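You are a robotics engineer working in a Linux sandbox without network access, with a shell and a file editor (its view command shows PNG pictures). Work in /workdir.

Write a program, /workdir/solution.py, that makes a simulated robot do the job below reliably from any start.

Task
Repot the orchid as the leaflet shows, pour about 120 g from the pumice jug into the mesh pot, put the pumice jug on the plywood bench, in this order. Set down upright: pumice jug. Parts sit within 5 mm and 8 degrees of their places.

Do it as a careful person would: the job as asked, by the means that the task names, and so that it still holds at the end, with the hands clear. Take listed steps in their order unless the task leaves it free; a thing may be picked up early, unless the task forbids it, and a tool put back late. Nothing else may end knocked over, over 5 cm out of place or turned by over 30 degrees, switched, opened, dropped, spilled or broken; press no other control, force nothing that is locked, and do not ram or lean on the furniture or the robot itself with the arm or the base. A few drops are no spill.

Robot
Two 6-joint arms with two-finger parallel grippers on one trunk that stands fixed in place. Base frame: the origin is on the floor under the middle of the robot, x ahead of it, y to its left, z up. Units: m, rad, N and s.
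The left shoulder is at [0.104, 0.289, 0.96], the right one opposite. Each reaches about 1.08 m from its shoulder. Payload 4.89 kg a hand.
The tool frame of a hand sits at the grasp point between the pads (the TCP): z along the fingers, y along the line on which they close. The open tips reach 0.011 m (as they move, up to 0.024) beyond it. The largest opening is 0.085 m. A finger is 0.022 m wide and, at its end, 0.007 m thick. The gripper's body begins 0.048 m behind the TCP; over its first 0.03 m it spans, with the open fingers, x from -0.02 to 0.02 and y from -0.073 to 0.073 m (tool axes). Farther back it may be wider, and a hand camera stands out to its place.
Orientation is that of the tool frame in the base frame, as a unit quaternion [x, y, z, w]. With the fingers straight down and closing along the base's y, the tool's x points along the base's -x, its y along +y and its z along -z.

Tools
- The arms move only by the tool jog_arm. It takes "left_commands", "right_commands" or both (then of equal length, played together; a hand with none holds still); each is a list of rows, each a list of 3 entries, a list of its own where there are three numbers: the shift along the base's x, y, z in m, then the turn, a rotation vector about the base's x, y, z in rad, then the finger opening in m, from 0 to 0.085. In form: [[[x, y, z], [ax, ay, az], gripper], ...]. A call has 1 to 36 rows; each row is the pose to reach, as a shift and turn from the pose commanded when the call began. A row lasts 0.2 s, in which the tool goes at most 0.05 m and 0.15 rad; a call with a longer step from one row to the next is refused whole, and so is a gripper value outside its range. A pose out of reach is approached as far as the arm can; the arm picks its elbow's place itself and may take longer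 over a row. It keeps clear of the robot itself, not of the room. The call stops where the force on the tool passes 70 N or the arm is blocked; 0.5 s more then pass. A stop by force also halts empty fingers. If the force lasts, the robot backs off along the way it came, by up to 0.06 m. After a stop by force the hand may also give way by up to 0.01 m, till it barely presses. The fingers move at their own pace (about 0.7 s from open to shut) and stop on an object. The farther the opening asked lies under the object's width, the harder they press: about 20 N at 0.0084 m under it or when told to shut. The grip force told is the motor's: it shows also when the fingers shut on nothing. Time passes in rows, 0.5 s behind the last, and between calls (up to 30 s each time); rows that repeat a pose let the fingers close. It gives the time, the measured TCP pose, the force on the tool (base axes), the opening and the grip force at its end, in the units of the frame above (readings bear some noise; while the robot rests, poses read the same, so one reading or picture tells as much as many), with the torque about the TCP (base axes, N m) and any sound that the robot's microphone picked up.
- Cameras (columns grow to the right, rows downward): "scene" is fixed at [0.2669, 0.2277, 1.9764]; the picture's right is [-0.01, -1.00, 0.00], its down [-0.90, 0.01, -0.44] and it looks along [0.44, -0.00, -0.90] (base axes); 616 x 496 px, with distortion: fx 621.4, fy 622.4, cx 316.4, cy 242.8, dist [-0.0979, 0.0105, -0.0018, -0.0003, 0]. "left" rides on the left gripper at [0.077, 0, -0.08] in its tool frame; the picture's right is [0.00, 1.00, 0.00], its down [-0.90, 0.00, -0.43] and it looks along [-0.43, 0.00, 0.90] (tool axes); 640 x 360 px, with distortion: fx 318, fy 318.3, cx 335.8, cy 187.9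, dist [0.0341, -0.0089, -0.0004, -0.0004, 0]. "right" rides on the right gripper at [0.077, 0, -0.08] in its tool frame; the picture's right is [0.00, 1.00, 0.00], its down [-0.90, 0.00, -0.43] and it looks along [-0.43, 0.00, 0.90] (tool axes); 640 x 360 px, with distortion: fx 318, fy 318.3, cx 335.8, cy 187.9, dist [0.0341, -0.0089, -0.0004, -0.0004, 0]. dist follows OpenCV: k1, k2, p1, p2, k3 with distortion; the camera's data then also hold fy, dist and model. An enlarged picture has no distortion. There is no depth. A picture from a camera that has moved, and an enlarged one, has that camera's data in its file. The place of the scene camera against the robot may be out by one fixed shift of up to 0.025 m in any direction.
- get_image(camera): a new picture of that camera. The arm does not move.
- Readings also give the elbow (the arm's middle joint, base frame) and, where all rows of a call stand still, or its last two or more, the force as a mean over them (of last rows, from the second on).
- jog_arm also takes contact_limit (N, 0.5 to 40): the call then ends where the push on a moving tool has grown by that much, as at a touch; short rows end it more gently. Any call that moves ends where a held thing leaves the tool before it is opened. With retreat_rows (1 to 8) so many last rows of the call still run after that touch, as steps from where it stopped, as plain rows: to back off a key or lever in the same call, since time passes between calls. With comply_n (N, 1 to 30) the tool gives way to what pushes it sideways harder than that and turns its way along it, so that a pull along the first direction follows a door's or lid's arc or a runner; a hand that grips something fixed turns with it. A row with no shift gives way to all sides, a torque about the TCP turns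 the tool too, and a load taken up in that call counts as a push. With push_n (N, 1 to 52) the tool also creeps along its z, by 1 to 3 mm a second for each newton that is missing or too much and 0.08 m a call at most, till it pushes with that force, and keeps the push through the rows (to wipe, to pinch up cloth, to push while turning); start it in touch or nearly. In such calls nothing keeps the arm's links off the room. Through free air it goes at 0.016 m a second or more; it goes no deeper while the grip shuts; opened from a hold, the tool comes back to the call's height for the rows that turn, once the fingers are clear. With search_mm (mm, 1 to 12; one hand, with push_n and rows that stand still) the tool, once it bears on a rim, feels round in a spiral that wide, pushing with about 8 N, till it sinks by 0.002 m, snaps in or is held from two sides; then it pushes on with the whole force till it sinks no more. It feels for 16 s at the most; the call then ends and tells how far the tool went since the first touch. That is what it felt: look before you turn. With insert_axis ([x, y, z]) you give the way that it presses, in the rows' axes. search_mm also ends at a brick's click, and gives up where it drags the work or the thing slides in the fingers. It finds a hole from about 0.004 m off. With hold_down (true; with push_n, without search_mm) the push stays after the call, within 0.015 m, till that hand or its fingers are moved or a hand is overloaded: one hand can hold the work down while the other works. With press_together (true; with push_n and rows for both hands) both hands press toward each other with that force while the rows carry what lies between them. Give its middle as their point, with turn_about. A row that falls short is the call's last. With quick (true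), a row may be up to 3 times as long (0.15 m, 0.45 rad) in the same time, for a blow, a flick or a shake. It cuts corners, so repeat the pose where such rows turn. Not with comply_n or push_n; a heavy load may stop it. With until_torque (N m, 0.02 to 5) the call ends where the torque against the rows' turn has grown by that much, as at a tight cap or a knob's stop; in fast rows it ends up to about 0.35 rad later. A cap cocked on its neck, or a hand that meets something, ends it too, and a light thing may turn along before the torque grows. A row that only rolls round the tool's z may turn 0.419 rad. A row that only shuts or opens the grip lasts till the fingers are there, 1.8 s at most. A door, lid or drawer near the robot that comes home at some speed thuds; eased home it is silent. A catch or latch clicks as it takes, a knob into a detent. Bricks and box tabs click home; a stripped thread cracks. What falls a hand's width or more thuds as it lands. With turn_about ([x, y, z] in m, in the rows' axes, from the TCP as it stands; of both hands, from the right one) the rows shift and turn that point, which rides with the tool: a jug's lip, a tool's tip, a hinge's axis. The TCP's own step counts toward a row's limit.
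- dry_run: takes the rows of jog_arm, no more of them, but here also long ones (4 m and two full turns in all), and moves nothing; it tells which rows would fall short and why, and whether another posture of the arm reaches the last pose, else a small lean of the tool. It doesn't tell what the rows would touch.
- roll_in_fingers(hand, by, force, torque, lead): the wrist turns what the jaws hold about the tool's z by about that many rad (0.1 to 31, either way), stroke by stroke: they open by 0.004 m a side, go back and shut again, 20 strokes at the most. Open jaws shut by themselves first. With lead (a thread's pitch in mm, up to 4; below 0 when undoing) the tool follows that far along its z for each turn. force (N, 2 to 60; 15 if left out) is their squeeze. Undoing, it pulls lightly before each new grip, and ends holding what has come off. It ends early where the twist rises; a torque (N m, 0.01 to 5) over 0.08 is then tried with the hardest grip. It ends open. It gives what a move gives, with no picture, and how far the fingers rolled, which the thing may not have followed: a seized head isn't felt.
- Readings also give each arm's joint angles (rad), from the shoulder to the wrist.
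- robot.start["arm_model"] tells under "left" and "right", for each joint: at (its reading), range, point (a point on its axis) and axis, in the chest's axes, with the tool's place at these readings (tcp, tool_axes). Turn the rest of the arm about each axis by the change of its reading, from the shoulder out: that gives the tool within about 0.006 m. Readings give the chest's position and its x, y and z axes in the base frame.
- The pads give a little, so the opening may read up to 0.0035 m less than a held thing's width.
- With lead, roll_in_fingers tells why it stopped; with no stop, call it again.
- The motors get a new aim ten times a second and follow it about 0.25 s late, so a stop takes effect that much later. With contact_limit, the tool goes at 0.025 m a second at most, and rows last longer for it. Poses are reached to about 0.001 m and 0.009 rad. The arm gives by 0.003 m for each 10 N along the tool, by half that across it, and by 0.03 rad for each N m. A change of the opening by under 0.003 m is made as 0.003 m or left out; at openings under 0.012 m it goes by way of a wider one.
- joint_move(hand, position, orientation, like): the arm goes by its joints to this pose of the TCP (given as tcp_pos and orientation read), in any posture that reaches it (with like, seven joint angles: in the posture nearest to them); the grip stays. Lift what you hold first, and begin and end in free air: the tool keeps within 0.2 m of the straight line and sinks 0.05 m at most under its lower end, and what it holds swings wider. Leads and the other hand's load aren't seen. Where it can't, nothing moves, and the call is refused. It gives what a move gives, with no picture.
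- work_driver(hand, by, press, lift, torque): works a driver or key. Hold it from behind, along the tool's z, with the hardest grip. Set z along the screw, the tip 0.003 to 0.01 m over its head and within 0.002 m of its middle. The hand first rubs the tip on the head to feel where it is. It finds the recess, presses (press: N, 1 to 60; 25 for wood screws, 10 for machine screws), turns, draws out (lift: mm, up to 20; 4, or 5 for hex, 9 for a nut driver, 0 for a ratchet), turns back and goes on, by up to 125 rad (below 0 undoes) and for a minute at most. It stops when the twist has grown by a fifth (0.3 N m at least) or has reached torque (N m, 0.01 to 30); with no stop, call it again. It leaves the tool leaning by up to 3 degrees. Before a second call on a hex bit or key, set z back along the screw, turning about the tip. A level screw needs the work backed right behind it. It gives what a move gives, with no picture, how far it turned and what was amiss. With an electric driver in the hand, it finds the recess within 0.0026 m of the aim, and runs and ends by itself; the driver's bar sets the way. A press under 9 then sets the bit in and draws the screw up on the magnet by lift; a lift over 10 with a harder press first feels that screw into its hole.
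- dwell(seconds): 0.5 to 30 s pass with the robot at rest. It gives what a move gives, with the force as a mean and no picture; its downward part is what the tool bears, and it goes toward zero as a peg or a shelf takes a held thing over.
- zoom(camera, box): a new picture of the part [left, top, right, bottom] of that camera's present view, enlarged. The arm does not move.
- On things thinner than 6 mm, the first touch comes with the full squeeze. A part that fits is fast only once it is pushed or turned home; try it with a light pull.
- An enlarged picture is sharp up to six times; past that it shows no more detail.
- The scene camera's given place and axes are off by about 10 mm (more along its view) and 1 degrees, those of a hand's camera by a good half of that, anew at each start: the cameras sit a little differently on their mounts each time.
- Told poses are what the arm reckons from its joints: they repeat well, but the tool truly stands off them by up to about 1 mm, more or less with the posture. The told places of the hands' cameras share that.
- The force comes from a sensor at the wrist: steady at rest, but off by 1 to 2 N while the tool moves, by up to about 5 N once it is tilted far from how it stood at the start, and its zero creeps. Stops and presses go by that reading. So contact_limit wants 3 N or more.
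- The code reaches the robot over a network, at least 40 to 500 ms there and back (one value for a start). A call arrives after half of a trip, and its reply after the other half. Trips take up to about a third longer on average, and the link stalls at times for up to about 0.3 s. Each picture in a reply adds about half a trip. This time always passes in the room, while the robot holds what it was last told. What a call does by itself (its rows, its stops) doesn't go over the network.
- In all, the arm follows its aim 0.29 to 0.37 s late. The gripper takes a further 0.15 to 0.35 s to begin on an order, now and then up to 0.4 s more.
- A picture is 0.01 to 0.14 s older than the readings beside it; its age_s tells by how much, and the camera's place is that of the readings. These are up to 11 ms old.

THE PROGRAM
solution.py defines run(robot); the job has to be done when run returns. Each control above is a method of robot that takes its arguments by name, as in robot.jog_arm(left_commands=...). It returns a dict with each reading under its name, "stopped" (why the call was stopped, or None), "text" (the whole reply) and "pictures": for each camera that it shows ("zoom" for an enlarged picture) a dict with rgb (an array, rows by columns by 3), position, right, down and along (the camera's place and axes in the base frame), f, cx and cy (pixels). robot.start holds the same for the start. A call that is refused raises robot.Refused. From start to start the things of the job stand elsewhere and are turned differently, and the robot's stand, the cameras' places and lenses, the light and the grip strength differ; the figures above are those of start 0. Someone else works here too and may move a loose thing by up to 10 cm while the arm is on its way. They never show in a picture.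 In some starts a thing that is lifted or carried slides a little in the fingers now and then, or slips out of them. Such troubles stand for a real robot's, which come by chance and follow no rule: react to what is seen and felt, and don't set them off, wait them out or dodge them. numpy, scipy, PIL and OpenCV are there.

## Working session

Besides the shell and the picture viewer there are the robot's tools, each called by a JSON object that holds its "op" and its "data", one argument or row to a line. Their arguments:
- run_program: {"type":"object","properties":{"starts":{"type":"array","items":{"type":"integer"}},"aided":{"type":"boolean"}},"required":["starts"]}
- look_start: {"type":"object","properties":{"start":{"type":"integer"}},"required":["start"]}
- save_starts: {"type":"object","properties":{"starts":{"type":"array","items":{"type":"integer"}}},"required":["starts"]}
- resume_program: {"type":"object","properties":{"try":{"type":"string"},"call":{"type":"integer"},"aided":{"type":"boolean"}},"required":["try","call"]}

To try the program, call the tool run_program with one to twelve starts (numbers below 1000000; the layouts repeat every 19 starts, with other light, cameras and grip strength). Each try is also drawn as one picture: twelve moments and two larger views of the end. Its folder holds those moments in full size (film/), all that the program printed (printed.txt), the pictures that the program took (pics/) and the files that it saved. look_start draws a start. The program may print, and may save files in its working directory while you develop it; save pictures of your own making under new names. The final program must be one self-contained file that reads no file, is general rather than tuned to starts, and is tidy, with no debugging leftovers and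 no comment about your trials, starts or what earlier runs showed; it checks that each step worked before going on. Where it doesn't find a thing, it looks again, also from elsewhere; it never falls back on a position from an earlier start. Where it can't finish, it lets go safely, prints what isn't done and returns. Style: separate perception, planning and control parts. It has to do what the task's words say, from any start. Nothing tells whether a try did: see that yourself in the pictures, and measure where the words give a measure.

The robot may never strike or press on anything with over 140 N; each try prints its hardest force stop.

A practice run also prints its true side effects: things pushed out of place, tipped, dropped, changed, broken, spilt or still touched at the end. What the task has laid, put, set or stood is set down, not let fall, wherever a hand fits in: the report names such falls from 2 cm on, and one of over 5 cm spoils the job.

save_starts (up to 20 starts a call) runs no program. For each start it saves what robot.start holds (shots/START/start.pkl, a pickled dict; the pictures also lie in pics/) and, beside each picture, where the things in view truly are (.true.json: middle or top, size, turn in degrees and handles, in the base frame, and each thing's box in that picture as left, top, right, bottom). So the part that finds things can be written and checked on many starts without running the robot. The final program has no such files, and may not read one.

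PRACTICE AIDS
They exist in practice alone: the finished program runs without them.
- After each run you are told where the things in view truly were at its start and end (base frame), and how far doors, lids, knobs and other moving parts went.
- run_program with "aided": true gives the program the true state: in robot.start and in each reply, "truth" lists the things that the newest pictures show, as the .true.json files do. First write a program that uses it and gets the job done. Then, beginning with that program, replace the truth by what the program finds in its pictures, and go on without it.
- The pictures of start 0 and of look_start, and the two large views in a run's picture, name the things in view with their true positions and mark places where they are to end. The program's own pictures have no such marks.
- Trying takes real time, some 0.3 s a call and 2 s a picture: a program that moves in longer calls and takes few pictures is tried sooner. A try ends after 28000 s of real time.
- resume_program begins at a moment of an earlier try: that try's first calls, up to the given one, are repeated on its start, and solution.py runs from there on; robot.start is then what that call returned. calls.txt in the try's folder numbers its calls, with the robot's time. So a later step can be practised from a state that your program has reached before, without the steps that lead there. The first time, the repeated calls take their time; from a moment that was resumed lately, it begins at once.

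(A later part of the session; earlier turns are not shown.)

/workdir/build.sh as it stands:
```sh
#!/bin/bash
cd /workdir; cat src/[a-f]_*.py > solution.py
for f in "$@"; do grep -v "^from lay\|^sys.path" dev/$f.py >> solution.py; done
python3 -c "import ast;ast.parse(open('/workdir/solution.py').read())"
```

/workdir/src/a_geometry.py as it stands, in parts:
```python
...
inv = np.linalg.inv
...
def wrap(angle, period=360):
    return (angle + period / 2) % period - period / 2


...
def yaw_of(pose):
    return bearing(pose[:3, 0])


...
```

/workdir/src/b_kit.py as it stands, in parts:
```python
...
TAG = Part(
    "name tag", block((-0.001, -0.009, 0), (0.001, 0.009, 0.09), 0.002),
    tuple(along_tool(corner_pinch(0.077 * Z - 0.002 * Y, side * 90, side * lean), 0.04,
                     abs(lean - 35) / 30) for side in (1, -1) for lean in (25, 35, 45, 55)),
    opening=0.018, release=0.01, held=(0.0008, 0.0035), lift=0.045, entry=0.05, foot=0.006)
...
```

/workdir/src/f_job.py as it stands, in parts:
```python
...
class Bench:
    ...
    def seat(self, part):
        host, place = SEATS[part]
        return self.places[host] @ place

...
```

```bash
cd /workdir; cat src/d_planning.py src/e_control.py
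```

```text
# ======================================================================================
# Planning
# ======================================================================================

FAR = 0.03
TRUNK = 0.2
SHOULDERS = np.array([0.18, 0.55, 0.93])
ARM_RADIUS = 0.044
OVERHANG = 0.06
STEEPEST, ROCK = 98, 40
ROCKING = ROCK * np.interp(range(23), (0, 5, 6, 16, 17, 22), (0, 1, 1, -1, -1, 0))


@lru_cache(maxsize=None)
def hand_spheres(opening):
    """Rows of (x, y, z, radius) in the tool frame that cover the gripper and its camera."""
    half = opening / 2
    tip = finger_tip(opening)
    swing = 0.8 * (1 - opening / 0.085) - 0.12
    knuckle = (0.0306 + 0.0317 * np.cos(swing), -0.0835 + 0.0317 * np.sin(swing))
    joint = (half + 0.0255, tip - 0.051)
    bars = (((half + 0.0035, tip - 0.0035), (half + 0.0035, tip - 0.0035), 0.0075, 0.0035),
            ((half + 0.0035, tip - 0.0035), (half + 0.0035, tip - 0.0035), 0.0, 0.0035),
            ((half + 0.0055, tip - 0.012), (half + 0.0065, tip - 0.036), 0.005, 0.0055),
            ((half + 0.015, tip - 0.046), joint, 0.007, 0.007),
            (joint, knuckle, 0.007, 0.007),
            ((half + 0.0075, tip - 0.0445), (0.0132, -0.0775), 0.013, 0.0065))
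    rows = {(x, side * y, z, radius) for start, end, offset, radius in bars
            for y, z in line(start, end, 0.013) for x in (offset, -offset) for side in (1, -1)}
    body = [(0, y, -0.068, 0.02) for y in (-0.015, 0.015)]
    body += [(0, 0, -z, 0.041) for z in np.arange(0.1, 0.22, 0.025)]
    body += [(0.083, 0, -0.092, 0.021), (0.052, 0, -0.1, 0.016), (-0.044, 0, -0.095, 0.021)]
    return np.array(sorted(rows) + body)


class Kinematics:
    """Closed-form postures of one arm, elbow up; the right arm mirrors the left."""

    def __init__(self, start, side):
        model = start["arm_model"][side]
        point, axis = np.array(model["point"]), np.array(model["axis"])
        self.base = np.array(start["chest position"]) + point[0]
        self.mirror = np.array([1, 1 if side == "left" else -1, 1])
        self.limits = np.delete(np.array(model["range"]), 2, axis=0)
        across = axis[1]
        self.upper, self.lower = (norm(np.cross(point[b] - point[a], across))
                                  for a, b in ((1, 3), (3, 4)))
        self.offset = abs((point[5] - point[0]) @ across)
        self.wrist = abs((point[6] - point[4]) @ axis[5])
        self.hand = abs((np.array(model["tcp"]) - point[5]) @ axis[6])

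    def solve(self, poses):
        """Joint angles, spare reach (negative: none) and spheres on the arm, for each pose."""
        tool_x, tool_z = poses[..., :3, 0] * self.mirror, poses[..., :3, 2] * self.mirror
        centre = (spot(poses) - self.base) * self.mirror - self.hand * tool_z
        aside = np.clip(self.offset / norm(centre[..., :2], axis=-1), 0, 1)
        swing = np.arctan2(centre[..., 1], centre[..., 0]) + np.arcsin(aside)
        out = np.stack([np.cos(swing), np.sin(swing), 0 * swing], -1)
        across = np.cross(Z, out)
        dot = lambda a, b: np.sum(a * b, -1)
        pitch = np.arctan2(dot(tool_z, out), -tool_z[..., 2])
        link = out * np.cos(pitch)[..., None] + Z * np.sin(pitch)[..., None]
        wrist = centre - self.wrist * link + self.offset * across
        span = norm(wrist, axis=-1)
        bend = np.arccos(np.clip((span ** 2 - self.upper ** 2 - self.lower ** 2)
                                 / (2 * self.upper * self.lower), -1, 1))
        raised = np.arctan2(dot(wrist, out), wrist[..., 2]) - np.arctan2(
            self.lower * np.sin(bend), self.upper + self.lower * np.cos(bend))
        side = np.arcsin(np.clip(dot(tool_z, across), -1, 1))
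        roll = np.arctan2(dot(np.cross(link, tool_x), tool_z), -dot(link, tool_x))
        joints = np.stack([-swing, raised, bend, raised + bend + pitch, np.pi / 2 + side, roll], -1)
        slack = np.minimum(joints - self.limits[:, 0], self.limits[:, 1] - joints).min(-1)
        spare = np.min([self.upper + self.lower - 0.004 - span, (slack - 0.05) / 5,
                        (1.15 - abs(side)) / 5, (raised + 0.5) / 5], axis=0)
        elbow = self.upper * (out * np.sin(raised)[..., None] + Z * np.cos(raised)[..., None])
        balls = [centre - 0.02 * tool_z] + [centre - way * link for way in (-0.012, 0.05, 0.112)]
        balls += [wrist + way * across for way in (-0.12, -0.075, -0.03, 0.02)]
        balls += [wrist + share * (elbow - wrist) for share in np.linspace(0.1, 1, 9)]
        return joints, spare, np.stack(balls, -2) * self.mirror + self.base


class Space:
    """What stands in the way: surface points, the bench top and the robot's own body."""

    def __init__(self, arm, bench, clouds):
        self.arm, self.bench = arm, bench
        self.tree = cKDTree(np.vstack(clouds))

    def gaps(self, points, radii, bench=True):
        gap = self.tree.query(points, distance_upper_bound=FAR + np.max(radii))[0] - radii
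        if bench:
            below = np.maximum(points[..., 2] - self.bench[2], 0)
            before = np.maximum(self.bench[0] - points[..., 0], 0)
            beside = self.bench[1] + OVERHANG - points[..., 1]
            gap = np.minimum(gap, np.minimum(np.hypot(below, before), beside) - radii)
        return np.minimum(gap.min(-1), FAR)

    def clearance(self, poses, opening, load=None):
        """Least distance of the hand, the arm and a load from everything else, for each pose."""
        hand = hand_spheres(opening)
        points, arm = apply(poses, hand[:, :3]), self.arm.solve(poses)[2]
        gap = np.minimum(self.gaps(points, hand[:, 3]), self.gaps(arm, ARM_RADIUS))
        bulk = points[..., -10:, None, :] - arm[..., None, 7:13, :]
        gap = np.minimum(gap, norm(bulk, axis=-1).min((-1, -2)) - 0.095)
        body = np.minimum(norm(arm[..., :2], axis=-1) - TRUNK, norm(np.maximum(abs(arm) - SHOULDERS, 0), axis=-1))
        gap = np.minimum(gap, body[..., :12].min(-1) - ARM_RADIUS)
        if load is not None:
            gap = np.minimum(gap, self.gaps(apply(poses, load), 0.004))
        return gap

    def strain(self, paths):
        """Cost of reaching along each path: infinite where the arm cannot follow it."""
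        joints, spare, _ = self.arm.solve(paths)
        jump = abs(np.diff(joints, axis=-2)).max((-1, -2), initial=0)
        least = spare.min(-1)
        return np.where((least < 0) | (jump > 1), np.inf, np.maximum(0, 1 - least / 0.03) ** 2)

    def price(self, paths, opening, least=0.001):
        """Cost of short ways close to things: their strain, and more the tighter they are."""
        cost = self.strain(paths)
        able = np.isfinite(cost)
        if able.any():
            gap = self.clearance(paths[able], opening).min(-1)
            cost[able] += np.where(gap < least, np.inf, 4 * np.maximum(0, 1 - gap / 0.015) ** 2)
        return cost

    def attitude(self, pose):
        """A tool orientation as its swing from straight down and its yaw, unwound as the wrist is."""
        axis = np.cross(-Z, pose[:3, 2])
        swing = axis / max(norm(axis), 1e-9) * np.arccos(np.clip(-pose[2, 2], -1, 1))
        facing = bearing(spot(pose) - self.arm.base)
        middle = facing + np.degrees(self.arm.solve(pose)[0][5]) * self.arm.mirror[1]
        return np.r_[swing, middle + wrap(yaw_of(rigid(rotvec=-swing) @ pose @ DOWN) - middle)]

    def path(self, stops, attitudes, pivot):
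        """Poses that take the pivot, a point in the tool frame, straight from stop to stop."""
        rows = np.c_[stops, attitudes]
        scale = np.array([0.015] * 3 + [0.08] * 3 + [4.5])
        rows = np.vstack([np.linspace(a, b, 1 + max(1, int(norm((b - a) / scale))), endpoint=False)
                          for a, b in zip(rows, rows[1:])] + [rows[-1]])
        poses = np.tile(np.eye(4), (len(rows), 1, 1))
        poses[:, :3, :3] = (Rotation.from_rotvec(rows[:, 3:6]) * Rotation.from_rotvec(
            np.radians(rows[:, 6:]) * Z)).as_matrix() @ DOWN[:3, :3]
        poses[:, :3, 3] = rows[:, :3] - poses[:, :3, :3] @ pivot
        return poses

    def route(self, start, end, opening, load=None, pivot=np.zeros(3)):
        """The cheapest of a family of paths that go up, across and down; None if all are blocked."""
        a, b = apply(start, pivot), apply(end, pivot)
        first, last = self.attitude(start), self.attitude(end)
        ends = self.clearance(np.array([start, end]), opening, load)
        aside = toward(bearing(b - a) + 90)
        options = [(norm(b - a), 0, np.array([a, a, (a + b) / 2, b, b]))]
        for rise, pull, bow, share in product((0, 0.03, 0.06, 0.1, 0.15, 0.2, 0.27), (0, 0.05, 0.12, 0.22),
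                                              (0, 0.06, -0.06, 0.13, -0.13), (0, 0.4)):
            top = max(a[2], b[2]) + rise
            up, over = [np.r_[p[:2], top] - pull * toward(bearing(p - self.arm.base)) for p in (a, b)]
            stops = np.array([a, up, (up + over) / 2 + bow * aside, over, b])
            length = norm(np.diff(stops, axis=0), axis=1).sum()
            options.append((length + 0.1 * share + abs(bow), share, stops))
        best, cheapest = None, np.inf
        for length, share, stops in sorted(options, key=lambda option: option[0]):
            if length >= cheapest:
                break
            poses = self.path(stops, [first + (last - first) * part
                                      for part in (0, share, 0.5, 1 - share, 1)], pivot)
            if not np.isfinite(self.strain(poses[3:])):
                continue
            away = [norm(spot(poses) + poses[:, :3, :3] @ pivot - stop, axis=1) for stop in (a, b)]
            wish = np.min([np.full(len(poses), FAR)] + [gap + way / 2 for gap, way in zip(ends, away)], 0)
            gap = self.clearance(poses, opening, load)
            cost = length + 40 * np.maximum(0, wish - gap).max()
            if (gap > np.minimum(wish - 0.002, 0.008)).all() and cost < cheapest:
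                best, cheapest = poses, cost
        return best


def viewpoints(space, blockers, camera, target, distance, heading, slant, spin=0, used=()):
    """Tool poses that aim the hand's camera at target, the nearest to the wish first.

    The camera looks toward heading, slant away from straight down, and is rolled by spin.
    It keeps out of line with the camera places already used, so that the views add to each other."""
    overhead = turn(Z, -90) @ DOWN
    changes = np.array(list(product((0, 20, -20, 45, -45, 80, -80, 110, -110), (0, 10, -10, 20, 30),
                                    (0, 40, -40, 90, -90), (0, 0.05))))
    eyes = np.array([at(target, heading + swing) @ turn(Y, -slant - tip)
                     @ at((distance + back) * Z, spin + roll) @ overhead
                     for swing, tip, roll, back in changes])
    tools = eyes @ inv(camera)
    sight = target + (spot(eyes) - target)[:, None] * np.linspace(0.1, 1, 19)[:, None]
    cost = (abs(changes) @ [1 / 40, 1 / 15, 1 / 90, 8] + space.price(tools[:, None], 0.085, 0.02)
            + 6 * (1 - blockers.gaps(sight, 0.0, bench=False) / FAR))
    for eye in used:
        cost += 12 * np.maximum(0, np.cos(2 * np.radians(heading + changes[:, 0] - bearing(target - eye))))
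    return [tools[k] for k in np.argsort(cost)[:8] if np.isfinite(cost[k])]


@dataclass
class Transfer:
    """Tool poses for moving a thing: in to the grip, up, down into its place, and away."""
    part: Part
    held: np.ndarray      # the thing in the tool frame
    goal: np.ndarray
    approach: np.ndarray
    lift: np.ndarray
    entry: np.ndarray
    retreat: np.ndarray

    def undone(self):
        """The transfer that takes the thing back to where it stood."""
        return replace(self, goal=self.lift[0] @ self.held, entry=self.lift[::-1], retreat=self.approach[::-1])

    def regripped(self, held):
        """The transfer for a thing that sits in the hand otherwise than planned."""
        change = self.held @ inv(held)
        return Transfer(self.part, held, self.goal, *(
            path @ change for path in (self.approach, self.lift, self.entry, self.retreat)))


def leaning(poses, moves, axis, angles):
    """Paths on which poses move straight by a vector, while they lean about their own origin."""
    shares = np.linspace(0, 1, 7)
    paths = np.array([turn(axis, angle) for angle in np.interp(shares, (0, 1), angles)])
    paths = paths @ poses[..., None, :, :]
    paths[..., :3, 3] = spot(poses)[..., None, :] + moves[..., None, :] * shares[:, None]
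    return paths


def plan_end(space, part, pose, height, opening):
    """For each turn and grasp of a thing at pose: the cost, the hand's way out, and its way up."""
    turns = np.array([turn(Z, angle) for angle in range(0, 360, part.period)])
    tools = turns[:, None] @ np.array([grasp.tool for grasp in part.grasps])
    backs = np.array([grasp.back for grasp in part.grasps]) @ (pose @ turns)[:, :3, :3].transpose(0, 2, 1)
    axis = toward(bearing(space.arm.base - spot(pose)) + 90)
    itself = Space(space.arm, space.bench, [apply(pose, part.surface)])
    best = np.full(tools.shape[:2], np.inf)
    outs, ups = np.zeros((2, *best.shape, 7, 4, 4))
    for lean in part.leans:
        up = leaning(pose, height * Z, axis, lean) @ tools[:, :, None]
        out = leaning(up[:, :, 0], backs, axis, (0, lean[1] - lean[0]))
        cost = space.price(out, opening) + space.price(up, part.held[1]) + sum(lean) / 8
        able = np.isfinite(cost)
        if able.any():
            cost[able] += np.where(itself.clearance(out[able], opening).min(-1) < -0.004, np.inf, 0)
        better = cost < best
        best[better], outs[better], ups[better] = cost[better], out[better], up[better]
    return best, outs, ups


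def plan_transfers(space, part, pose, goals):
    """Yields ways to move a thing to one of the (pose, cost) goals, the cheapest first."""
    taking, approaches, lifts = plan_end(space, part, pose, part.lift, part.opening)
    taking += [grasp.cost for grasp in part.grasps]
    able = np.flatnonzero(np.isfinite(taking).any(0))
    taken, found = replace(part, grasps=[part.grasps[k] for k in able]), []
    for goal, extra in goals if len(able) else ():
        placing, retreats, entries = plan_end(space, taken, goal, part.entry, part.release)
        for first, (last, column) in product(range(len(taking)), np.argwhere(np.isfinite(placing))):
            k, spin = able[column], (last - first) * part.period
            swing = abs(wrap(yaw_of(goal) + spin - yaw_of(pose)))
            found.append((taking[first, k] + placing[last, column] + extra + swing / 300, first, k,
                          goal @ turn(Z, spin), entries[last, column], retreats[last, column]))
    offered = Counter()
    for cost, first, k, goal, up, out in sorted(found, key=lambda row: row[0]):
        offered[k] += 1
        if np.isfinite(cost) and offered[k] <= 3:
            yield Transfer(part, inv(turn(Z, first * part.period) @ part.grasps[k].tool), goal,
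                           approaches[first, k][::-1], lifts[first, k], up[::-1], out)


def load_points(part, held):
    """A sparse cover of a held thing, in the tool frame."""
    _, first = np.unique(np.round(part.surface / 0.012), axis=0, return_index=True)
    return apply(held, part.surface[first])


def free_places(space, part, near):
    """Places on the front of the bench with room all round, each with a cost for the way there."""
    places = np.array([[space.bench[0] + x, near[1] + y, space.bench[2]]
                       for x in (0.09, 0.115, 0.14, 0.18, 0.22) for y in np.arange(-0.12, 0.31, 0.03)])
    room = space.tree.query(places + 0.02 * Z)[0] - np.percentile(norm(part.surface[:, :2], axis=1), 75)
    return sorted(((place, 3 * norm(place - near) + 40 * max(0, 0.05 - gap))
                   for place, gap in zip(places, room) if gap > 0.03 and place[1] < space.bench[1] - 0.1),
                  key=lambda pair: pair[1])


def detours(space, part, pose, seat):
    """Goals on the way for a thing that cannot be taken to its seat in one go."""
    if part == MESH:
        yield [(seat @ turn(Z, angle), abs(angle) / 100) for angle in (30, -30, 60, -60, 100, -100)]
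    if not part.foot:
        near = np.array([space.bench[0] + 0.15, seat[1, 3] - 0.1, space.bench[2]])
        yield [(at(place, yaw_of(pose) + angle), cost) for place, cost in free_places(space, part, near)[:3]
               for angle in ((0, 50, -50) if part.period == 360 else (0,))]


def tipped(pot, tilt, roll):
    """The jug tipped over the gap in front of the orchid, and rolled about its own axis."""
    lip = spot(pot) + [-0.046, -0.004, MESH_HEIGHT + np.interp(tilt, (45, 65, 85), (0.045, 0.028, 0.012))]
    return at(lip) @ turn(Y, tilt) @ at([-JUG_RIM, 0, -JUG_HEIGHT]) @ turn(Z, roll)


def pouring_roll(space, pot, tool):
    """The cost of a whole pour with the tool at that place on the jug, and the best mean roll for it."""
    rolls = np.arange(150, 211, 10)
    stages = [(45, 0), (60, 0), (80, 0), (80, ROCK), (STEEPEST, ROCK), (STEEPEST, 0), (STEEPEST, -ROCK), (80, -ROCK)]
    jugs = np.array([[tipped(pot, tilt, roll + rock) for tilt, rock in stages] for roll in rolls])
    return min(zip(space.price(jugs @ tool, 0.012) + abs(rolls - 180) / 20, rolls))


def pouring_jug(space, pot):
    """The jug with those grasps of its handle with which the arm can go through a pour."""
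    grasps = [replace(grasp, cost=pouring_roll(space, pot, grasp.tool)[0]) for grasp in JUG_BY_HANDLE.grasps]
    if all(np.isinf(grasp.cost) for grasp in grasps):
        raise Failed("there is no room to pour")
    return replace(JUG_BY_HANDLE, grasps=[grasp for grasp in grasps if np.isfinite(grasp.cost)])


def taking_cost(space, part, pose):
    return np.min(plan_end(space, part, pose, part.lift, part.opening)[0] + [grasp.cost for grasp in part.grasps])


def jug_stations(space, jug, pose):
    """Poses of the jug in which its handle can be taken for pouring, the best first."""
    stations = []
    for (place, cost), aside in product(free_places(space, jug, spot(pose)), (-40, -20, 0, 20, 40)):
        station = at(place, bearing(space.arm.base - place) + aside)
        stations.append((station, cost + abs(aside) / 80 + taking_cost(space, jug, station)))
    return sorted((station for station in stations if np.isfinite(station[1])), key=lambda pair: pair[1])[:8]


def pouring_tilts(level, missing):
    """The tilts for a round of pouring: a full jug is eased in, and the last grams come a few at a time."""
    count = round(np.interp(missing, (5, 9, 17, 26, 60, 120), (1, 2, 3, 3.6, 6, 9.4)))
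    tilt = np.interp(level - missing / 2 / GRAMS_A_METRE, (0.012, 0.03), (96.5, 93))
    return np.minimum(tilt, np.interp(level, (0.045, 0.07), (93, 87), left=tilt) + 2 * np.arange(count))


def swayed(jug, angle):
    """The jug leant to one side, about the grip on its handle."""
    return jug @ at(HANDLE_CORNER) @ turn(X, angle) @ at(-HANDLE_CORNER)


def showing_poses(space, held, eye, near):
    """Two poses of the held jug: upright with room to sway, and leant so that a camera at the eye sees into it."""
    options, load = [], load_points(JUG, held)
    for x, y, z, aside in product((-0.22, -0.16, -0.1), (-0.2, -0.13, -0.06, 0), (0.22, 0.28, 0.34), (-20, 0, 20)):
        place = near + (x, y, z)
        axis = np.cross(Z, eye - place)
        lean = axis / norm(axis) * np.arctan2(norm(axis), (eye - place)[2])
        upright, halfway, leant = (rigid(place, share * lean) @ at(-0.1 * Z, bearing(space.arm.base - place) + aside)
                                   for share in (0, 0.5, 1))
        tools = np.array([swayed(upright, angle) for angle in (60, 30, 0, -35, 0)]
                         + [halfway, swayed(leant, -8), swayed(leant, 8)]) @ inv(held)
        sight = cKDTree(line(place + 0.05 * Z, eye, 0.02)).query(space.arm.solve(tools[-1])[2])[0].min()
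        room = min(space.clearance(tools, 0.012, load).min(), sight - 0.1)
        options.append((space.strain(tools) + 200 * (FAR - room) + norm((x, y, z)) + abs(aside) / 100, upright, leant))
    cost, upright, leant = min(options, key=lambda option: option[0])
    if cost > 5:
        raise Failed("there is no room to look into the jug")
    return upright, leant


# ======================================================================================
# Control
# ======================================================================================

class Arm:
    """One arm with its gripper and camera. Rows count from the pose last commanded, so that is kept."""

    def __init__(self, robot, side):
        self.robot, self.side, self.reading = robot, side, robot.start
        self.aim, self.opening = self.pose(), 0.085
        self.kinematics, self.camera = Kinematics(robot.start, side), Camera()
        self.finder = View(robot.start["pictures"][side], self.camera)
        self.lens = inv(self.pose()) @ self.finder.told

    def pose(self):
        swing = Rotation.from_quat(self.reading[f"{self.side}_orientation"]).as_rotvec()
        return rigid(self.reading[f"{self.side}_tcp_pos"], swing)

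    def width(self):
        return self.reading[f"{self.side}_grip_width"]

    def holds(self, part):
        return self.opening == part.squeeze and part.held[0] <= self.width() <= part.held[1]

    def play(self, poses, **options):
        """One row for each pose; False if the arm was stopped or fell short."""
        for first in range(0, len(poses), 36):
            batch = poses[first:first + 36]
            rows = [[(spot(pose) - spot(self.aim)).tolist(), rotvec(self.aim, pose).tolist(),
                     self.opening] for pose in batch]
            try:
                self.reading = self.robot.jog_arm(**{f"{self.side}_commands": rows}, **options)
            except self.robot.Refused as refusal:
                raise Failed(f"a move was refused: {refusal}") from refusal
            self.aim = batch[-1]
            if self.reading["stopped"] or norm(spot(self.pose()) - spot(self.aim)) > 0.006:
                self.aim = self.pose()
                return False
        return True

    def follow(self, poses, step=0.04, angle=4.8, **options):
        return self.play(resample([self.aim, *poses], step, angle) + [poses[-1]], **options)

    def travel(self, poses, angle=4.8):
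        """Follows poses through free air."""
        if not self.follow(poses, angle=angle):
            raise Failed(f"the arm did not get through ({self.reading['stopped'] or 'it fell short'})")

    def feel(self, poses, step=0.005):
        """Follows poses slowly; False if it touched something on the way."""
        return self.follow(poses, step, contact_limit=4)

    def grip(self, opening):
        self.opening = opening
        self.play([self.aim] * 3)

    def picture(self, points=None):
        """A picture from the hand's camera, enlarged to the points if there are any."""
        if points is None:
            picture = self.robot.get_image(camera=self.side)["pictures"][self.side]
        else:
            self.finder.told = self.pose() @ self.lens
            picture = enlarged(self.robot, self.side, self.finder, points)
        return View(picture, self.camera, finger_corners(self.pose(), self.width()))


def enlarged(robot, camera, finder, points):
    """The part of a camera's view that takes in the points."""
    pixels = finder.project(points)
    half = finder.size * np.clip(((np.ptp(pixels, axis=0) + 36) / finder.size).max(), 1 / 5, 1) / 2
    middle = np.clip((pixels.min(0) + pixels.max(0)) / 2, half, finder.size - half)
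    box = np.r_[middle - half, middle + half].astype(int).tolist()
    return robot.zoom(camera=camera, box=box)["pictures"]["zoom"]
```

```bash
cd /workdir; cat src/f_job.py; cat dev/trace.py
```

```text
# ======================================================================================
# The job
# ======================================================================================

# The right hand keeps out of the way, with its camera looking across the bench.
WATCHING = at([0.6, -0.42, 1.2], 90) @ turn(Y, -40) @ DOWN
# Until the bench has been seen, everything under this level and beyond this side counts as solid.
UNSEEN = np.array([0.3, 0.53, 1.02])
# The middle of the space in front of the arm that is searched, at the usual height of a bench.
SEARCHED = np.array([0.75, 0.2, 0.74])
OVERVIEW = [at((x, y, z), yaw) @ turn(Y, pitch) @ DOWN for x, y, z, yaw, pitch in (
    (0.75, 0.35, 1.2, -60, 0), (0.8, 0.45, 1.2, -90, 20), (0.8, 0.15, 1.15, -90, -20),
    (0.5, 0.2, 1.2, 0, 0), (0.7, 0.2, 1.15, 60, -20), (0.7, -0.05, 1.2, 90, 20))]
# Views for measuring the camera's mount: what to look at, heading, slant and spin.
CALIBRATION = ((RISER, 70, 35, 0), (RISER, 0, 10, 0), (RISER, -70, 35, 0), (RISER, -20, 30, -110),
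               (COVER, 0, 45, 0), (COVER, 0, 20, 70))
# Views for measuring a thing: distance, and the heading and slant of each.
SIDES = {COVER: (0.28, (0, 20)), RISER: (0.26, (0, 12)), MESH: (0.24, (0, 20)), CONE: (0.24, (0, 15)),
         ORCHID: (0.34, (45, 35), (-30, 35)), CANE: (0.28, (45, 40), (-30, 40)),
         GAUGE: (0.2, (30, 40), (-35, 40)), TAG: (0.2, (30, 40), (-35, 40)), JUG: (0.28, (0, 20))}
# Places tried in turn where a thing does not go in, along and across the camera's view.
NUDGES = 0.0018 * np.array([(0, 0), (1, 0), (-1, 0), (0, 1), (0, -1), (2, 0), (-2, 0),
                            (1, 1), (1, -1), (-1, -1), (-1, 1), (3, 0), (-3, 0)])


class Bench:
    """Keeps track of where things are, and takes the hand's camera round to find out."""

    def __init__(self, arm):
        self.arm, self.places = arm, {}
        self.edges, self.clutter = UNSEEN, np.zeros((1, 3))

    def space(self, *without):
        clouds = [apply(pose, part.surface) for part, pose in self.places.items() if part not in without]
        return Space(self.arm.kinematics, self.edges, clouds + [self.clutter])

    def seat(self, part):
        host, place = SEATS[part]
        return self.places[host] @ place

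    def in_pot(self, part):
        return part != COVER and norm((spot(self.places[part]) - spot(self.places[COVER]))[:2]) < COVER_RIM

    def seated(self, part):
        error = inv(self.seat(part)) @ self.places[part]
        turned_right = part.period <= 15 or abs(wrap(yaw_of(error), part.period)) < 6
        return turned_right and norm(spot(error)) < 0.0045 and tilt_of(error) < 6

    def reach(self, poses):
        """Takes the empty hand to the first of the poses to which there is a way, and opens it."""
        space = self.space()
        for pose in poses:
            way = space.route(self.arm.aim, pose, max(self.arm.opening, 0.01))
            if way is not None:
                self.arm.travel([*way[::2], pose])
                if self.arm.opening < 0.085:
                    self.arm.grip(0.085)
                return
        raise Failed("the hand has no way to go")

    def overview(self):
        views = []
        for pose in OVERVIEW:
            self.reach([pose])
            views.append(self.arm.picture())
        return views

    def view(self, part, distance, heading, slant, spin=0, used=()):
        points = apply(self.places[part], part.surface)
        blockers = self.space(part, COVER, MESH, HOLDER, OLD_POT, RISER, CONE)
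        self.reach(viewpoints(self.space(), blockers, self.arm.lens, (points.min(0) + points.max(0)) / 2,
                              distance, heading, slant, spin, used))
        return self.arm.picture(points)

    def note(self, part, pose):
        """Keeps a measured pose. The cover pot is round, and the tag's two faces look alike."""
        if part == COVER:
            pose = at(spot(pose))
        if part == TAG and pose[:3, 0] @ self.places.get(TAG, DOWN)[:3, 0] < 0:
            pose = pose @ turn(Z, 180)
        self.places[part] = pose
        if part == ORCHID and not self.in_pot(part):
            self.places[OLD_POT] = at([*spot(pose)[:2], self.level()])

    def level(self):
        return self.places[COVER][2, 3] if COVER in self.places else SEARCHED[2]

    def search(self, part, views, ruled_out=()):
        """Notes the likeliest place of a thing on the bench that no other thing takes up."""
        middle, radius = (spot(self.places[CANE]), 0.13) if part == TAG and not self.in_pot(CANE) else (SEARCHED, 0.45)
        places = around(np.r_[middle[:2], self.level() + part.foot], radius)
        others = [spot(pose) for other, pose in self.places.items() if other not in (part, HOLDER, OLD_POT)]
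        for other in [*others, *ruled_out]:
            places = places[norm((places - other)[:, :2], axis=1) > 0.035]
        self.note(part, find(LOOKS[part], part.period, views, places)[0])

    def survey(self):
        """Finds the bench and everything on it, and measures how the camera sits on the hand."""
        camera, views = self.arm.camera, self.overview()
        camera.wood = wood_colour(views)
        for view in views:
            view.maps.clear()
        for parts in ((COVER,), (RISER, MESH)):
            for part in parts:
                self.search(part, views)
            self.places = calibrate(camera, list(product(self.places, views)), self.places)
        for part in (ORCHID, JUG, CONE, CANE, TAG):
            self.search(part, views)
        cane, tag = spot(self.places[CANE]), spot(self.places[TAG])
        self.places[GAUGE] = at((cane + tag) / 2)
        self.places[HOLDER] = at((cane + tag) / 2 - GAUGE.foot * Z, bearing(cane - tag) + 90)
        self.edges, self.clutter = survey_bench(views, self.level(), self.places)
        sightings = [(part, self.view(part, 0.26, *side)) for part, *side in CALIBRATION]
        cover = calibrate(camera, sightings + list(product((COVER, RISER), views)), self.places)[COVER]
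        shift = at(spot(cover) - spot(self.places[COVER]))
        self.places = {part: shift @ pose for part, pose in self.places.items()}
        self.edges, self.clutter = survey_bench(views, self.level(), self.places)

    def measure(self, part, aside=0):
        """Measures a thing from close by; False if it is not about where it was thought to be."""
        distance, *sides = SIDES[part]
        views = []
        for heading, slant in sides:
            views.append(self.view(part, distance, heading + aside, slant, used=[spot(view.pose) for view in views]))
        guess = self.places[part]
        looks, radius = (bare(part), 0.012) if self.in_pot(part) else (LOOKS[part], 0.024)
        pose, support = find(looks, part.period, views, around(spot(guess), radius))
        if support < looks.enough + 0.1:
            pose, support = max([(pose, support)] + [fit(bare(part), views, start, plays(0.005, 0.008, 5, 5))
                                                     for start in (pose, guess)], key=lambda pair: pair[1])
        if support < looks.enough:
            return False
        self.note(part, pose)
        if self.in_pot(part) and part not in (RISER, MESH):
            pose, support = fit(bare(MESH), views, self.places[MESH], plays(0.002, 0.001, yaw=2))
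            if support > 0.5:
                self.note(MESH, pose)
        return True

    def look(self, part):
        """Measures a thing, from elsewhere if need be, and searches the bench if it is gone."""
        if self.measure(part) or self.measure(part, aside=-40):
            return
        belief, ruled_out = self.places[part], []
        for _ in range(2):
            self.search(part, self.overview(), ruled_out)
            if self.measure(part):
                return
            ruled_out.append(spot(self.places[part]))
        self.places[part] = belief
        raise Failed(f"the {part.name} is not to be found")

    def still_there(self, part):
        guess = self.places[part]
        pose, support = fit(bare(part), [self.arm.picture(apply(guess, part.surface))], guess,
                            plays(0.0015, 0.0005, yaw=1.5))
        return support > 0.45 and norm(spot(pose) - spot(guess)) < 0.004


class Hand:
    """Takes things and puts them in their places."""

    def __init__(self, arm, bench):
        self.arm, self.bench = arm, bench
        self.plan = None            # the transfer under way while the hand holds a thing

    def choose(self, part, goals):
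        """The cheapest transfer that the hand can get to and carry out, with the way to it."""
        space, whole = self.bench.space(part), self.bench.space()
        for plan in islice(plan_transfers(space, part, self.bench.places[part], goals), 20):
            if space.route(plan.lift[-1], plan.entry[0], part.held[1], load_points(part, plan.held),
                           spot(plan.held)) is not None:
                way = whole.route(self.arm.aim, plan.approach[0], part.opening)
                if way is not None:
                    return plan, way
        return None

    def get_ready(self, part, offers):
        """Takes the open hand up to a thing, for the first set of goals on offer that it can go to."""
        unmoved = False
        for _ in range(3):
            choice = next(filter(None, (self.choose(part, goals) for goals in offers())), None)
            if choice is None:
                raise Failed(f"there is no way to move the {part.name}")
            plan, way = choice
            self.arm.opening = part.opening
            self.arm.travel([*way[::2], way[-1]])
            if unmoved or self.bench.still_there(part):
                return plan
            before = spot(self.bench.places[part])
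            self.bench.look(part)
            unmoved = norm(spot(self.bench.places[part]) - before) < 0.004
        raise Failed(f"the {part.name} does not stay where it is")

    def take(self, part, offers):
        plan = self.get_ready(part, offers)
        if not self.arm.feel(plan.approach):
            self.arm.follow(plan.approach[:1], 0.01)
            raise Failed(f"the fingers met something on their way to the {part.name}")
        self.plan = plan
        self.arm.grip(part.squeeze)
        if not (self.arm.holds(part) and self.arm.follow(plan.lift, 0.01) and self.arm.holds(part)):
            raise Failed(f"the {part.name} is not in the hand")

    def carry(self, tool):
        """Takes the hand with the held thing to a pose."""
        arm, part, held = self.arm, self.plan.part, self.plan.held
        way = self.bench.space(part).route(arm.aim, tool, arm.width() + 0.002,
                                           load_points(part, held), spot(held))
        if way is None:
            raise Failed(f"there is no way to carry the {part.name}")
        arm.travel([*way[::2], way[-1]])
        if not arm.holds(part):
            raise Failed(f"the {part.name} is no longer in the hand")

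    def check_grip(self):
        """Looks at the held thing, and allows for it if it has slid."""
        arm, part, held = self.arm, self.plan.part, self.plan.held
        if np.isfinite(part.slack):
            seen, support = held_pose(part, arm.picture(apply(arm.pose() @ held, part.surface)), arm.pose(), held)
            if support > 0.5 and norm(spot(seen) - spot(held)) > part.slack:
                self.plan = self.plan.regripped(seen)

    def lower(self):
        """Lowers the held thing until it rests in its place, feeling for the opening if it is blocked."""
        arm, entry = self.arm, self.plan.entry
        seat, path = entry[-1], entry[:-1]
        across = toward(bearing(seat[:3, 1]))
        for nudge in NUDGES * (2 if np.isfinite(self.plan.part.slack) else 1):
            shift = at(nudge @ [np.cross(across, Z), across])
            free = arm.feel(shift @ [*path, at(0.005 * Z) @ seat]) and arm.feel([shift @ at(-0.008 * Z) @ seat], 0.001)
            height = arm.pose()[2, 3] - seat[2, 3]
            if not arm.holds(self.plan.part):
                break
            if not free and height < 0.018:
                return
            clear = entry[0] if free else at(0.006 * Z) @ inv(shift) @ arm.pose()
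            arm.follow([shift @ clear], 0.01)
            path = [clear, *(pose for pose in entry[:-1] if pose[2, 3] < clear[2, 3] - 0.003)]
        arm.follow(entry[:1], 0.01)
        raise Failed(f"the {self.plan.part.name} does not go into its place")

    def put(self):
        self.carry(self.plan.entry[0])
        self.check_grip()
        self.lower()
        plan, self.plan = self.plan, None
        shift = at(spot(self.arm.pose()) - spot(plan.entry[-1]))
        self.bench.places[plan.part] = plan.goal
        self.arm.grip(plan.part.release)
        self.arm.follow(shift @ plan.retreat, 0.01)

    def free(self):
        """After a mishap: puts back what is still held, or sets it down on the spot, and lets go."""
        if self.plan is None:
            return
        arm, plan = self.arm, self.plan
        if arm.holds(plan.part):
            try:
                self.plan = plan.undone()
                return self.put()
            except Failed:
                pose = arm.aim @ plan.held
                upright = at(spot(pose), yaw_of(pose)) @ inv(plan.held)
                arm.feel([upright, at(-0.3 * Z) @ upright])
        self.plan = None
        arm.grip(plan.part.opening)
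        arm.feel([at(spot(plan.approach[0]) - spot(plan.approach[-1])) @ arm.aim])

    def install(self, part):
        """Moves a part until it is seen to sit in its place."""
        bench = self.bench
        for _ in range(4):
            bench.look(part)
            if bench.seated(part):
                return
            near = norm(spot(bench.seat(part)) - spot(bench.places[part])) < 0.012
            handled = replace(part, lift=0.004, entry=0.004) if near else (
                replace(part, lift=part.entry) if bench.in_pot(part) else part)

            def offers():
                yield [(bench.seat(part), 0)]
                yield from detours(bench.space(part), part, bench.places[part], bench.seat(part))

            self.take(handled, offers)
            self.put()
        raise Failed(f"the {part.name} does not sit in its place")


class Pouring:
    """Pours in rounds, and reads in between how far the level in the jug has sunk."""

    def __init__(self, robot, hand, watcher):
        self.robot, self.hand, self.watcher = robot, hand, watcher
        self.arm, self.bench = hand.arm, hand.bench
        self.finder = View(robot.start["pictures"]["scene"], Camera())
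        self.held, self.firm = None, False      # the jug in the tool frame, and whether that grip is good
        self.levels, self.stirred = [], True    # the levels read, and whether the last one is out of date

    def poured(self):
        return GRAMS_A_METRE * (self.levels[0] - self.levels[-1]) if self.levels else 0.0

    def align_watcher(self):
        cover = self.bench.places[COVER]
        if not align(self.watcher.picture(apply(cover, COVER.surface)), cover):
            raise Failed("the other hand's camera does not see the cover pot")

    def take_jug(self):
        """Takes the jug by its handle; if that is out of reach, the jug is first moved by its rim."""
        bench, hand = self.bench, self.hand
        bench.look(JUG)
        jug = pouring_jug(bench.space(JUG), bench.places[MESH])
        if taking_cost(bench.space(JUG), jug, bench.places[JUG]) > min(grasp.cost for grasp in jug.grasps) + 1:
            hand.take(JUG, lambda: [jug_stations(bench.space(JUG), jug, bench.places[JUG])])
            hand.put()
            bench.look(JUG)
        hand.take(jug, lambda: [[(bench.places[JUG], 0)]])
        self.held, self.firm = hand.plan.held, True

    def watch_jug(self):
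        """Looks at the held jug from the side, allows for any slide, and judges the grip."""
        tool, plan = self.arm.pose(), self.hand.plan
        seen, support = hanging_pose(self.watcher.picture(apply(tool @ self.held, JUG.surface)), tool, self.held)
        slide = norm(apply(seen, HANDLE_CORNER) - HANDLE_DEPTH * Z)
        if support < 0.25 or slide > 0.025 or not self.arm.holds(plan.part):
            raise Failed("the jug is not seen in the hand")
        self.held, self.firm = seen, slide < 0.009 and np.degrees(norm(rotvec(seen, plan.held))) < 9
        self.hand.plan = plan.regripped(at(spot(seen) - spot(plan.held)) @ plan.held)

    def move_jug(self, poses, angle=4.8):
        self.arm.travel(np.array(poses) @ inv(self.held), angle)

    def read_level(self):
        """Shows the jug's inside to the scene camera; pumice that has been tipped is first shaken level."""
        upright, leant = showing_poses(self.bench.space(JUG), self.held, spot(self.finder.told),
                                       spot(self.bench.places[COVER]))
        self.hand.carry(upright @ inv(self.held))
        if self.levels:
            self.move_jug([swayed(upright, angle) for angle in (30, 60, 60, 30, 0, -33, -33, 0)], 8)
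        self.watch_jug()
        views, jugs = [], []
        for angle in (-8, 0, 8):
            self.move_jug([swayed(leant, angle)])
            jugs.append(self.arm.pose() @ self.held)
            frame = apply(leant, circle(0.085, JUG_HEIGHT, 12))
            views.append(View(enlarged(self.robot, "scene", self.finder, frame), self.finder.camera))
        self.levels.append(pumice_level(views, jugs))
        self.stirred = False

    def tip(self, tilts):
        """Rocks the jug over the pot once at each tilt, so that the grains trickle; it stops if the grip gives."""
        pot, space = self.bench.places[MESH], self.bench.space(JUG)
        roll = pouring_roll(space, pot, inv(self.hand.plan.held))[1]
        way = [tipped(pot, tilt, roll) for tilt in (45, 55, 65, 78)]
        self.hand.carry(way[0] @ inv(self.held))
        try:
            self.move_jug(way[:3])
            for tilt in tilts:
                self.watch_jug()
                rocking = [tipped(pot, tilt, roll + rock) for rock in ROCKING]
                self.firm &= np.isfinite(space.strain(np.array(rocking) @ inv(self.held)))
                if not self.firm:
                    break
                if not self.stirred:
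                    self.stirred = True
                    self.move_jug([way[3], rocking[0]])
                self.move_jug(rocking, 8.3)
        finally:
            self.move_jug(way[3 if self.stirred else 2::-1])

    def pour(self):
        for _ in range(20):
            if self.hand.plan is None:
                self.take_jug()
            if self.stirred:
                self.read_level()
            missing = GRAMS_TO_POUR - self.poured()
            if missing < 5:
                return
            if self.firm:
                self.tip(pouring_tilts(self.levels[-1], missing))
            if not self.firm:
                self.hand.put()
        raise Failed(f"only about {self.poured():.0f} g came out of the jug")

    def put_jug_down(self):
        if self.hand.plan is not None:
            self.hand.put()
        self.bench.look(JUG)


class Job:
    def __init__(self, robot):
        self.arm, self.watcher = Arm(robot, "left"), Arm(robot, "right")
        self.bench = Bench(self.arm)
        self.hand = Hand(self.arm, self.bench)
        self.pouring = Pouring(robot, self.hand, self.watcher)

    def run(self):
        """Does the steps in order, each again after a mishap, and gives those that are not done."""
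        steps = [("finding the things", self.bench.survey), ("getting a second view", self.pouring.align_watcher)]
        steps += [(f"placing the {part.name}", partial(self.hand.install, part)) for part in SEATS]
        steps += [("pouring the pumice", self.pouring.pour), ("setting the jug down", self.pouring.put_jug_down)]
        self.watcher.follow([WATCHING])
        mishaps = 0
        while steps and mishaps < 4:
            name, step = steps[0]
            try:
                step()
                steps, mishaps = steps[1:], 0
            except Failed as failure:
                print(f"While {name}: {failure}.")
                mishaps += 1
                self.hand.free()
        with suppress(Failed):
            self.bench.reach(OVERVIEW[3:])
        return [name for name, _ in steps]


def run(robot):
    job = Job(robot)
    undone = job.run()
    print("Not done: " + ", ".join(undone) if undone else f"Done; about {job.pouring.poured():.0f} g were poured.")

import pickle as _pk, time as _tm, traceback as _tb
np.set_printoptions(precision=1,suppress=True,linewidth=200)
_S={'n':0,'job':None}
def log(*a):
    j=_S['job']
    with open('log.txt','a') as f: print(f"{j.arm.reading['time']:5.0f}" if j else '',*a,file=f)
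def _pack(views):
    return [dict(png=cv2.imencode('.png',np.uint8(np.round(np.exp(v.light)-8)))[1],told=v.told,focal=v.focal,centre=v.centre,lens=v.lens,fingers=v.fingers) for v in views]
def _save(kind,name,views,**more):
    _S['n']+=1; j=_S['job']
    _pk.dump(dict(kind=kind,name=name,views=_pack(views),places={p.name:P for p,P in j.bench.places.items()},tool=j.arm.pose(),width=j.arm.width(),mount=j.arm.camera.mount,wood=j.arm.camera.wood,edges=j.bench.edges,**more),open(f"d{_S['n']:03d}_{kind}_{name.replace(' ','')}.pkl",'wb'))
def _fmt(P): return f"[{P[0,3]*1000:.1f} {P[1,3]*1000:.1f} {P[2,3]*1000:.1f}] yaw {yaw_of(P):.1f} tilt {tilt_of(P):.1f}"
def _hook(owner,name,after):
    old=owner[name] if isinstance(owner,dict) else getattr(owner,name)
    def new(*a,**k):
        r=old(*a,**k); after(r,*a,**k); return r
    owner.__setitem__(name,new) if isinstance(owner,dict) else setattr(owner,name,new)
_G=globals(); _V=[]; _F=[]
_hook(Job,'__init__',lambda r,j,rb:_S.update(job=j))
_hook(Arm,'picture',lambda r,*a:_V.append(r))
_hook(_G,'fit',lambda r,*a:_F.append(r))
_hook(_G,'find',lambda r,*a:(_F.clear(),_F.append(r)))
def _flush(kind,name,**m): _save(kind,name,_V,**m); _V.clear()
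_hook(Bench,'overview',lambda r,b:_flush('survey','all'))
_hook(Bench,'search',lambda r,b,p,*a:log('search',p.name,_fmt(b.places[p]),f'su {_F[0][1]:.2f}'))
def _sv(r,b):
    _flush('calib','all',clutter=b.clutter); m=b.arm.camera.mount; log('mount',spot(m)*1000,np.degrees(rotvec(np.eye(4),m))*10,'edges',b.edges*1000,'cover',_fmt(b.places[COVER]))
_hook(Bench,'survey',_sv)
def _ms(r,b,p,**k):
    e=inv(b.seat(p))@b.places[p] if p in SEATS and b.in_pot(p) else None
    log('look' if r else 'MISSED',p.name,_fmt(b.places[p]),'su',*[f'{s:.2f}' for _,s in _F[:4]],*(('SEAT',spot(e)*1000,round(wrap(yaw_of(e),p.period),1),b.seated(p)) if e is not None else ())); _flush('look',p.name)
_hook(Bench,'measure',_ms)
def _st(r,b,p):
    if not r or _F[-1][1]<0.55: log('near' if r else 'NOT THERE',p.name,_fmt(_F[-1][0]),f'{_F[-1][1]:.2f}')
    _flush('near',p.name)
_hook(Bench,'still_there',_st)
def _hp(r,p,v,tool,held):
    log('  held',p.name,tool[:3,:3]@(spot(r[0])-spot(held))*1000,f'ang {np.degrees(norm(rotvec(r[0],held))):.1f} su {r[1]:.2f}'); _flush('carried',p.name,held=held)
_hook(_G,'held_pose',_hp)
_hook(Hand,'take',lambda r,h,p,o:log('  took',p.name,'w',h.arm.width(),'F',h.arm.reading['left_finger_force'],'tool',_fmt(h.arm.pose())))
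_feel=Arm.feel; _N=[]
_hook(Arm,'feel',lambda r,a,*x:_N.append(r))
_lw=Hand.lower
def _lower(h):
    _N.clear()
    try: _lw(h)
    finally: log('  lowered',h.plan.part.name,'feels',len(_N),(spot(h.arm.pose())-spot(h.plan.entry[-1]))*1000)
Hand.lower=_lower
def _al(r,v,c): log('align',r,(spot(v.pose)-spot(v.told))*1000,f'{_F[-1][1]:.2f}'); _flush('align','cover')
_hook(_G,'align',_al)
_L=[None]
def _wj(r,p):
    sl=(apply(p.held,HANDLE_CORNER)-HANDLE_DEPTH*Z)*1000; sw=np.degrees(rotvec(p.hand.plan.held,p.held))[1]; P=p.arm.pose()@p.held; t=_T.get('pumice jug')
    now=np.r_[sl,sw]
    if _L[0] is None or abs(now-_L[0]).max()>3.5 or _F[-1][1]<0.4 or not p.firm:
        log('   jug slid',sl[::2],'swing',round(sw,1),f'su {_F[-1][1]:.2f} tilt {tilt_of(P):.1f}','' if p.firm else 'LOOSE',*(('err',(apply(P,np.array([0.019,0,0.0625]))-t['centre'])*1000,round(tilt_of(P)-t['tilt'],1)) if t else ()))
    _L[0]=now; _flush('side','jug',held=p.held,true=t)
_hook(Pouring,'watch_jug',_wj)
_hook(Pouring,'tip',lambda r,p,t:log('TIP',len(t),np.array(t)[[0,-1]]))
_hook(Pouring,'read_level',lambda r,p:log('POURED',round(p.poured(),1),'level',round(_S['level']*1000,1)))
_pl=pumice_level
def pumice_level(views,jugs):
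    _save('level','jug',views,jugs=jugs); r=_pl(views,jugs); _S['level']=r; return r
_fh=Hand.free
def _free(j):
    import sys; log('MISHAP',sys.exc_info()[1],'| w',j.arm.width(),_fmt(j.arm.pose()),j.arm.reading['stopped']); _fh(j)
Hand.free=_free

_T={}
_NAMES={RISER:'pot riser',MESH:'mesh pot',CONE:'air cone',ORCHID:'potbound orchid',CANE:'green cane',GAUGE:'water level gauge',TAG:'yellow name tag',JUG:'pumice jug',COVER:'glazed cover pot'}
def _true(part):
    t=_T.get(_NAMES[part])
    if t is None: return None
    c=np.array(t['centre']); c[2]=t['foot_top_z'][0]; y=t['yaw']
    if part==JUG: c=c-0.019*toward(y)
    if part==ORCHID: c=c+0.0043*toward(y)-0.004*Z
    if part in (MESH,COVER): y+=90
    if part==TAG: y-=90
    return at(c,y)
class _Spy:
    def __init__(s,r): s._r=r
    def __getattr__(s,n):
        f=getattr(s._r,n)
        if n not in ('zoom','get_image'): return f
        def g(**k):
            r=f(**k); _T.update({t['name']:t for t in r.get('truth') or []}); return r
        return g
def _tl(r,b,p,**k):
    P=_true(p)
    if P is not None:
        M=b.places[p]; m=apply(M,0.1*Z)-0.1*Z if p==CANE else spot(M)
        log('    TRUE',p.name,'meas-true',(m-spot(P))*1000,round(wrap(yaw_of(M)-yaw_of(P),p.period),1),'tilt',_T[_NAMES[p]]['tilt'])
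_hook(Bench,'measure',_tl)
_run=run
def run(robot):
    _T.update({t['name']:t for t in robot.start.get('truth') or []})
    _run(_Spy(robot))
```

```bash
cd /workdir; python3 - <<'E'
import re
p='src/f_job.py'; s=open(p).read()
s=s.replace("""        error = inv(self.seat(part)) @ self.places[part]
        turned_right = part.period <= 15 or abs(wrap(yaw_of(error), part.period)) < 6
""","""        \"\"\"Whether a part sits in its place; round parts may face any way, and the tag is turned by its slot.\"\"\"
        error = inv(self.seat(part)) @ self.places[part]
        turned_right = part.period <= 15 or part == TAG or abs(wrap(yaw_of(error), part.period)) < 5
""")
open(p,'w').write(s)
E
./build.sh trace
```

```text
(no output)
```

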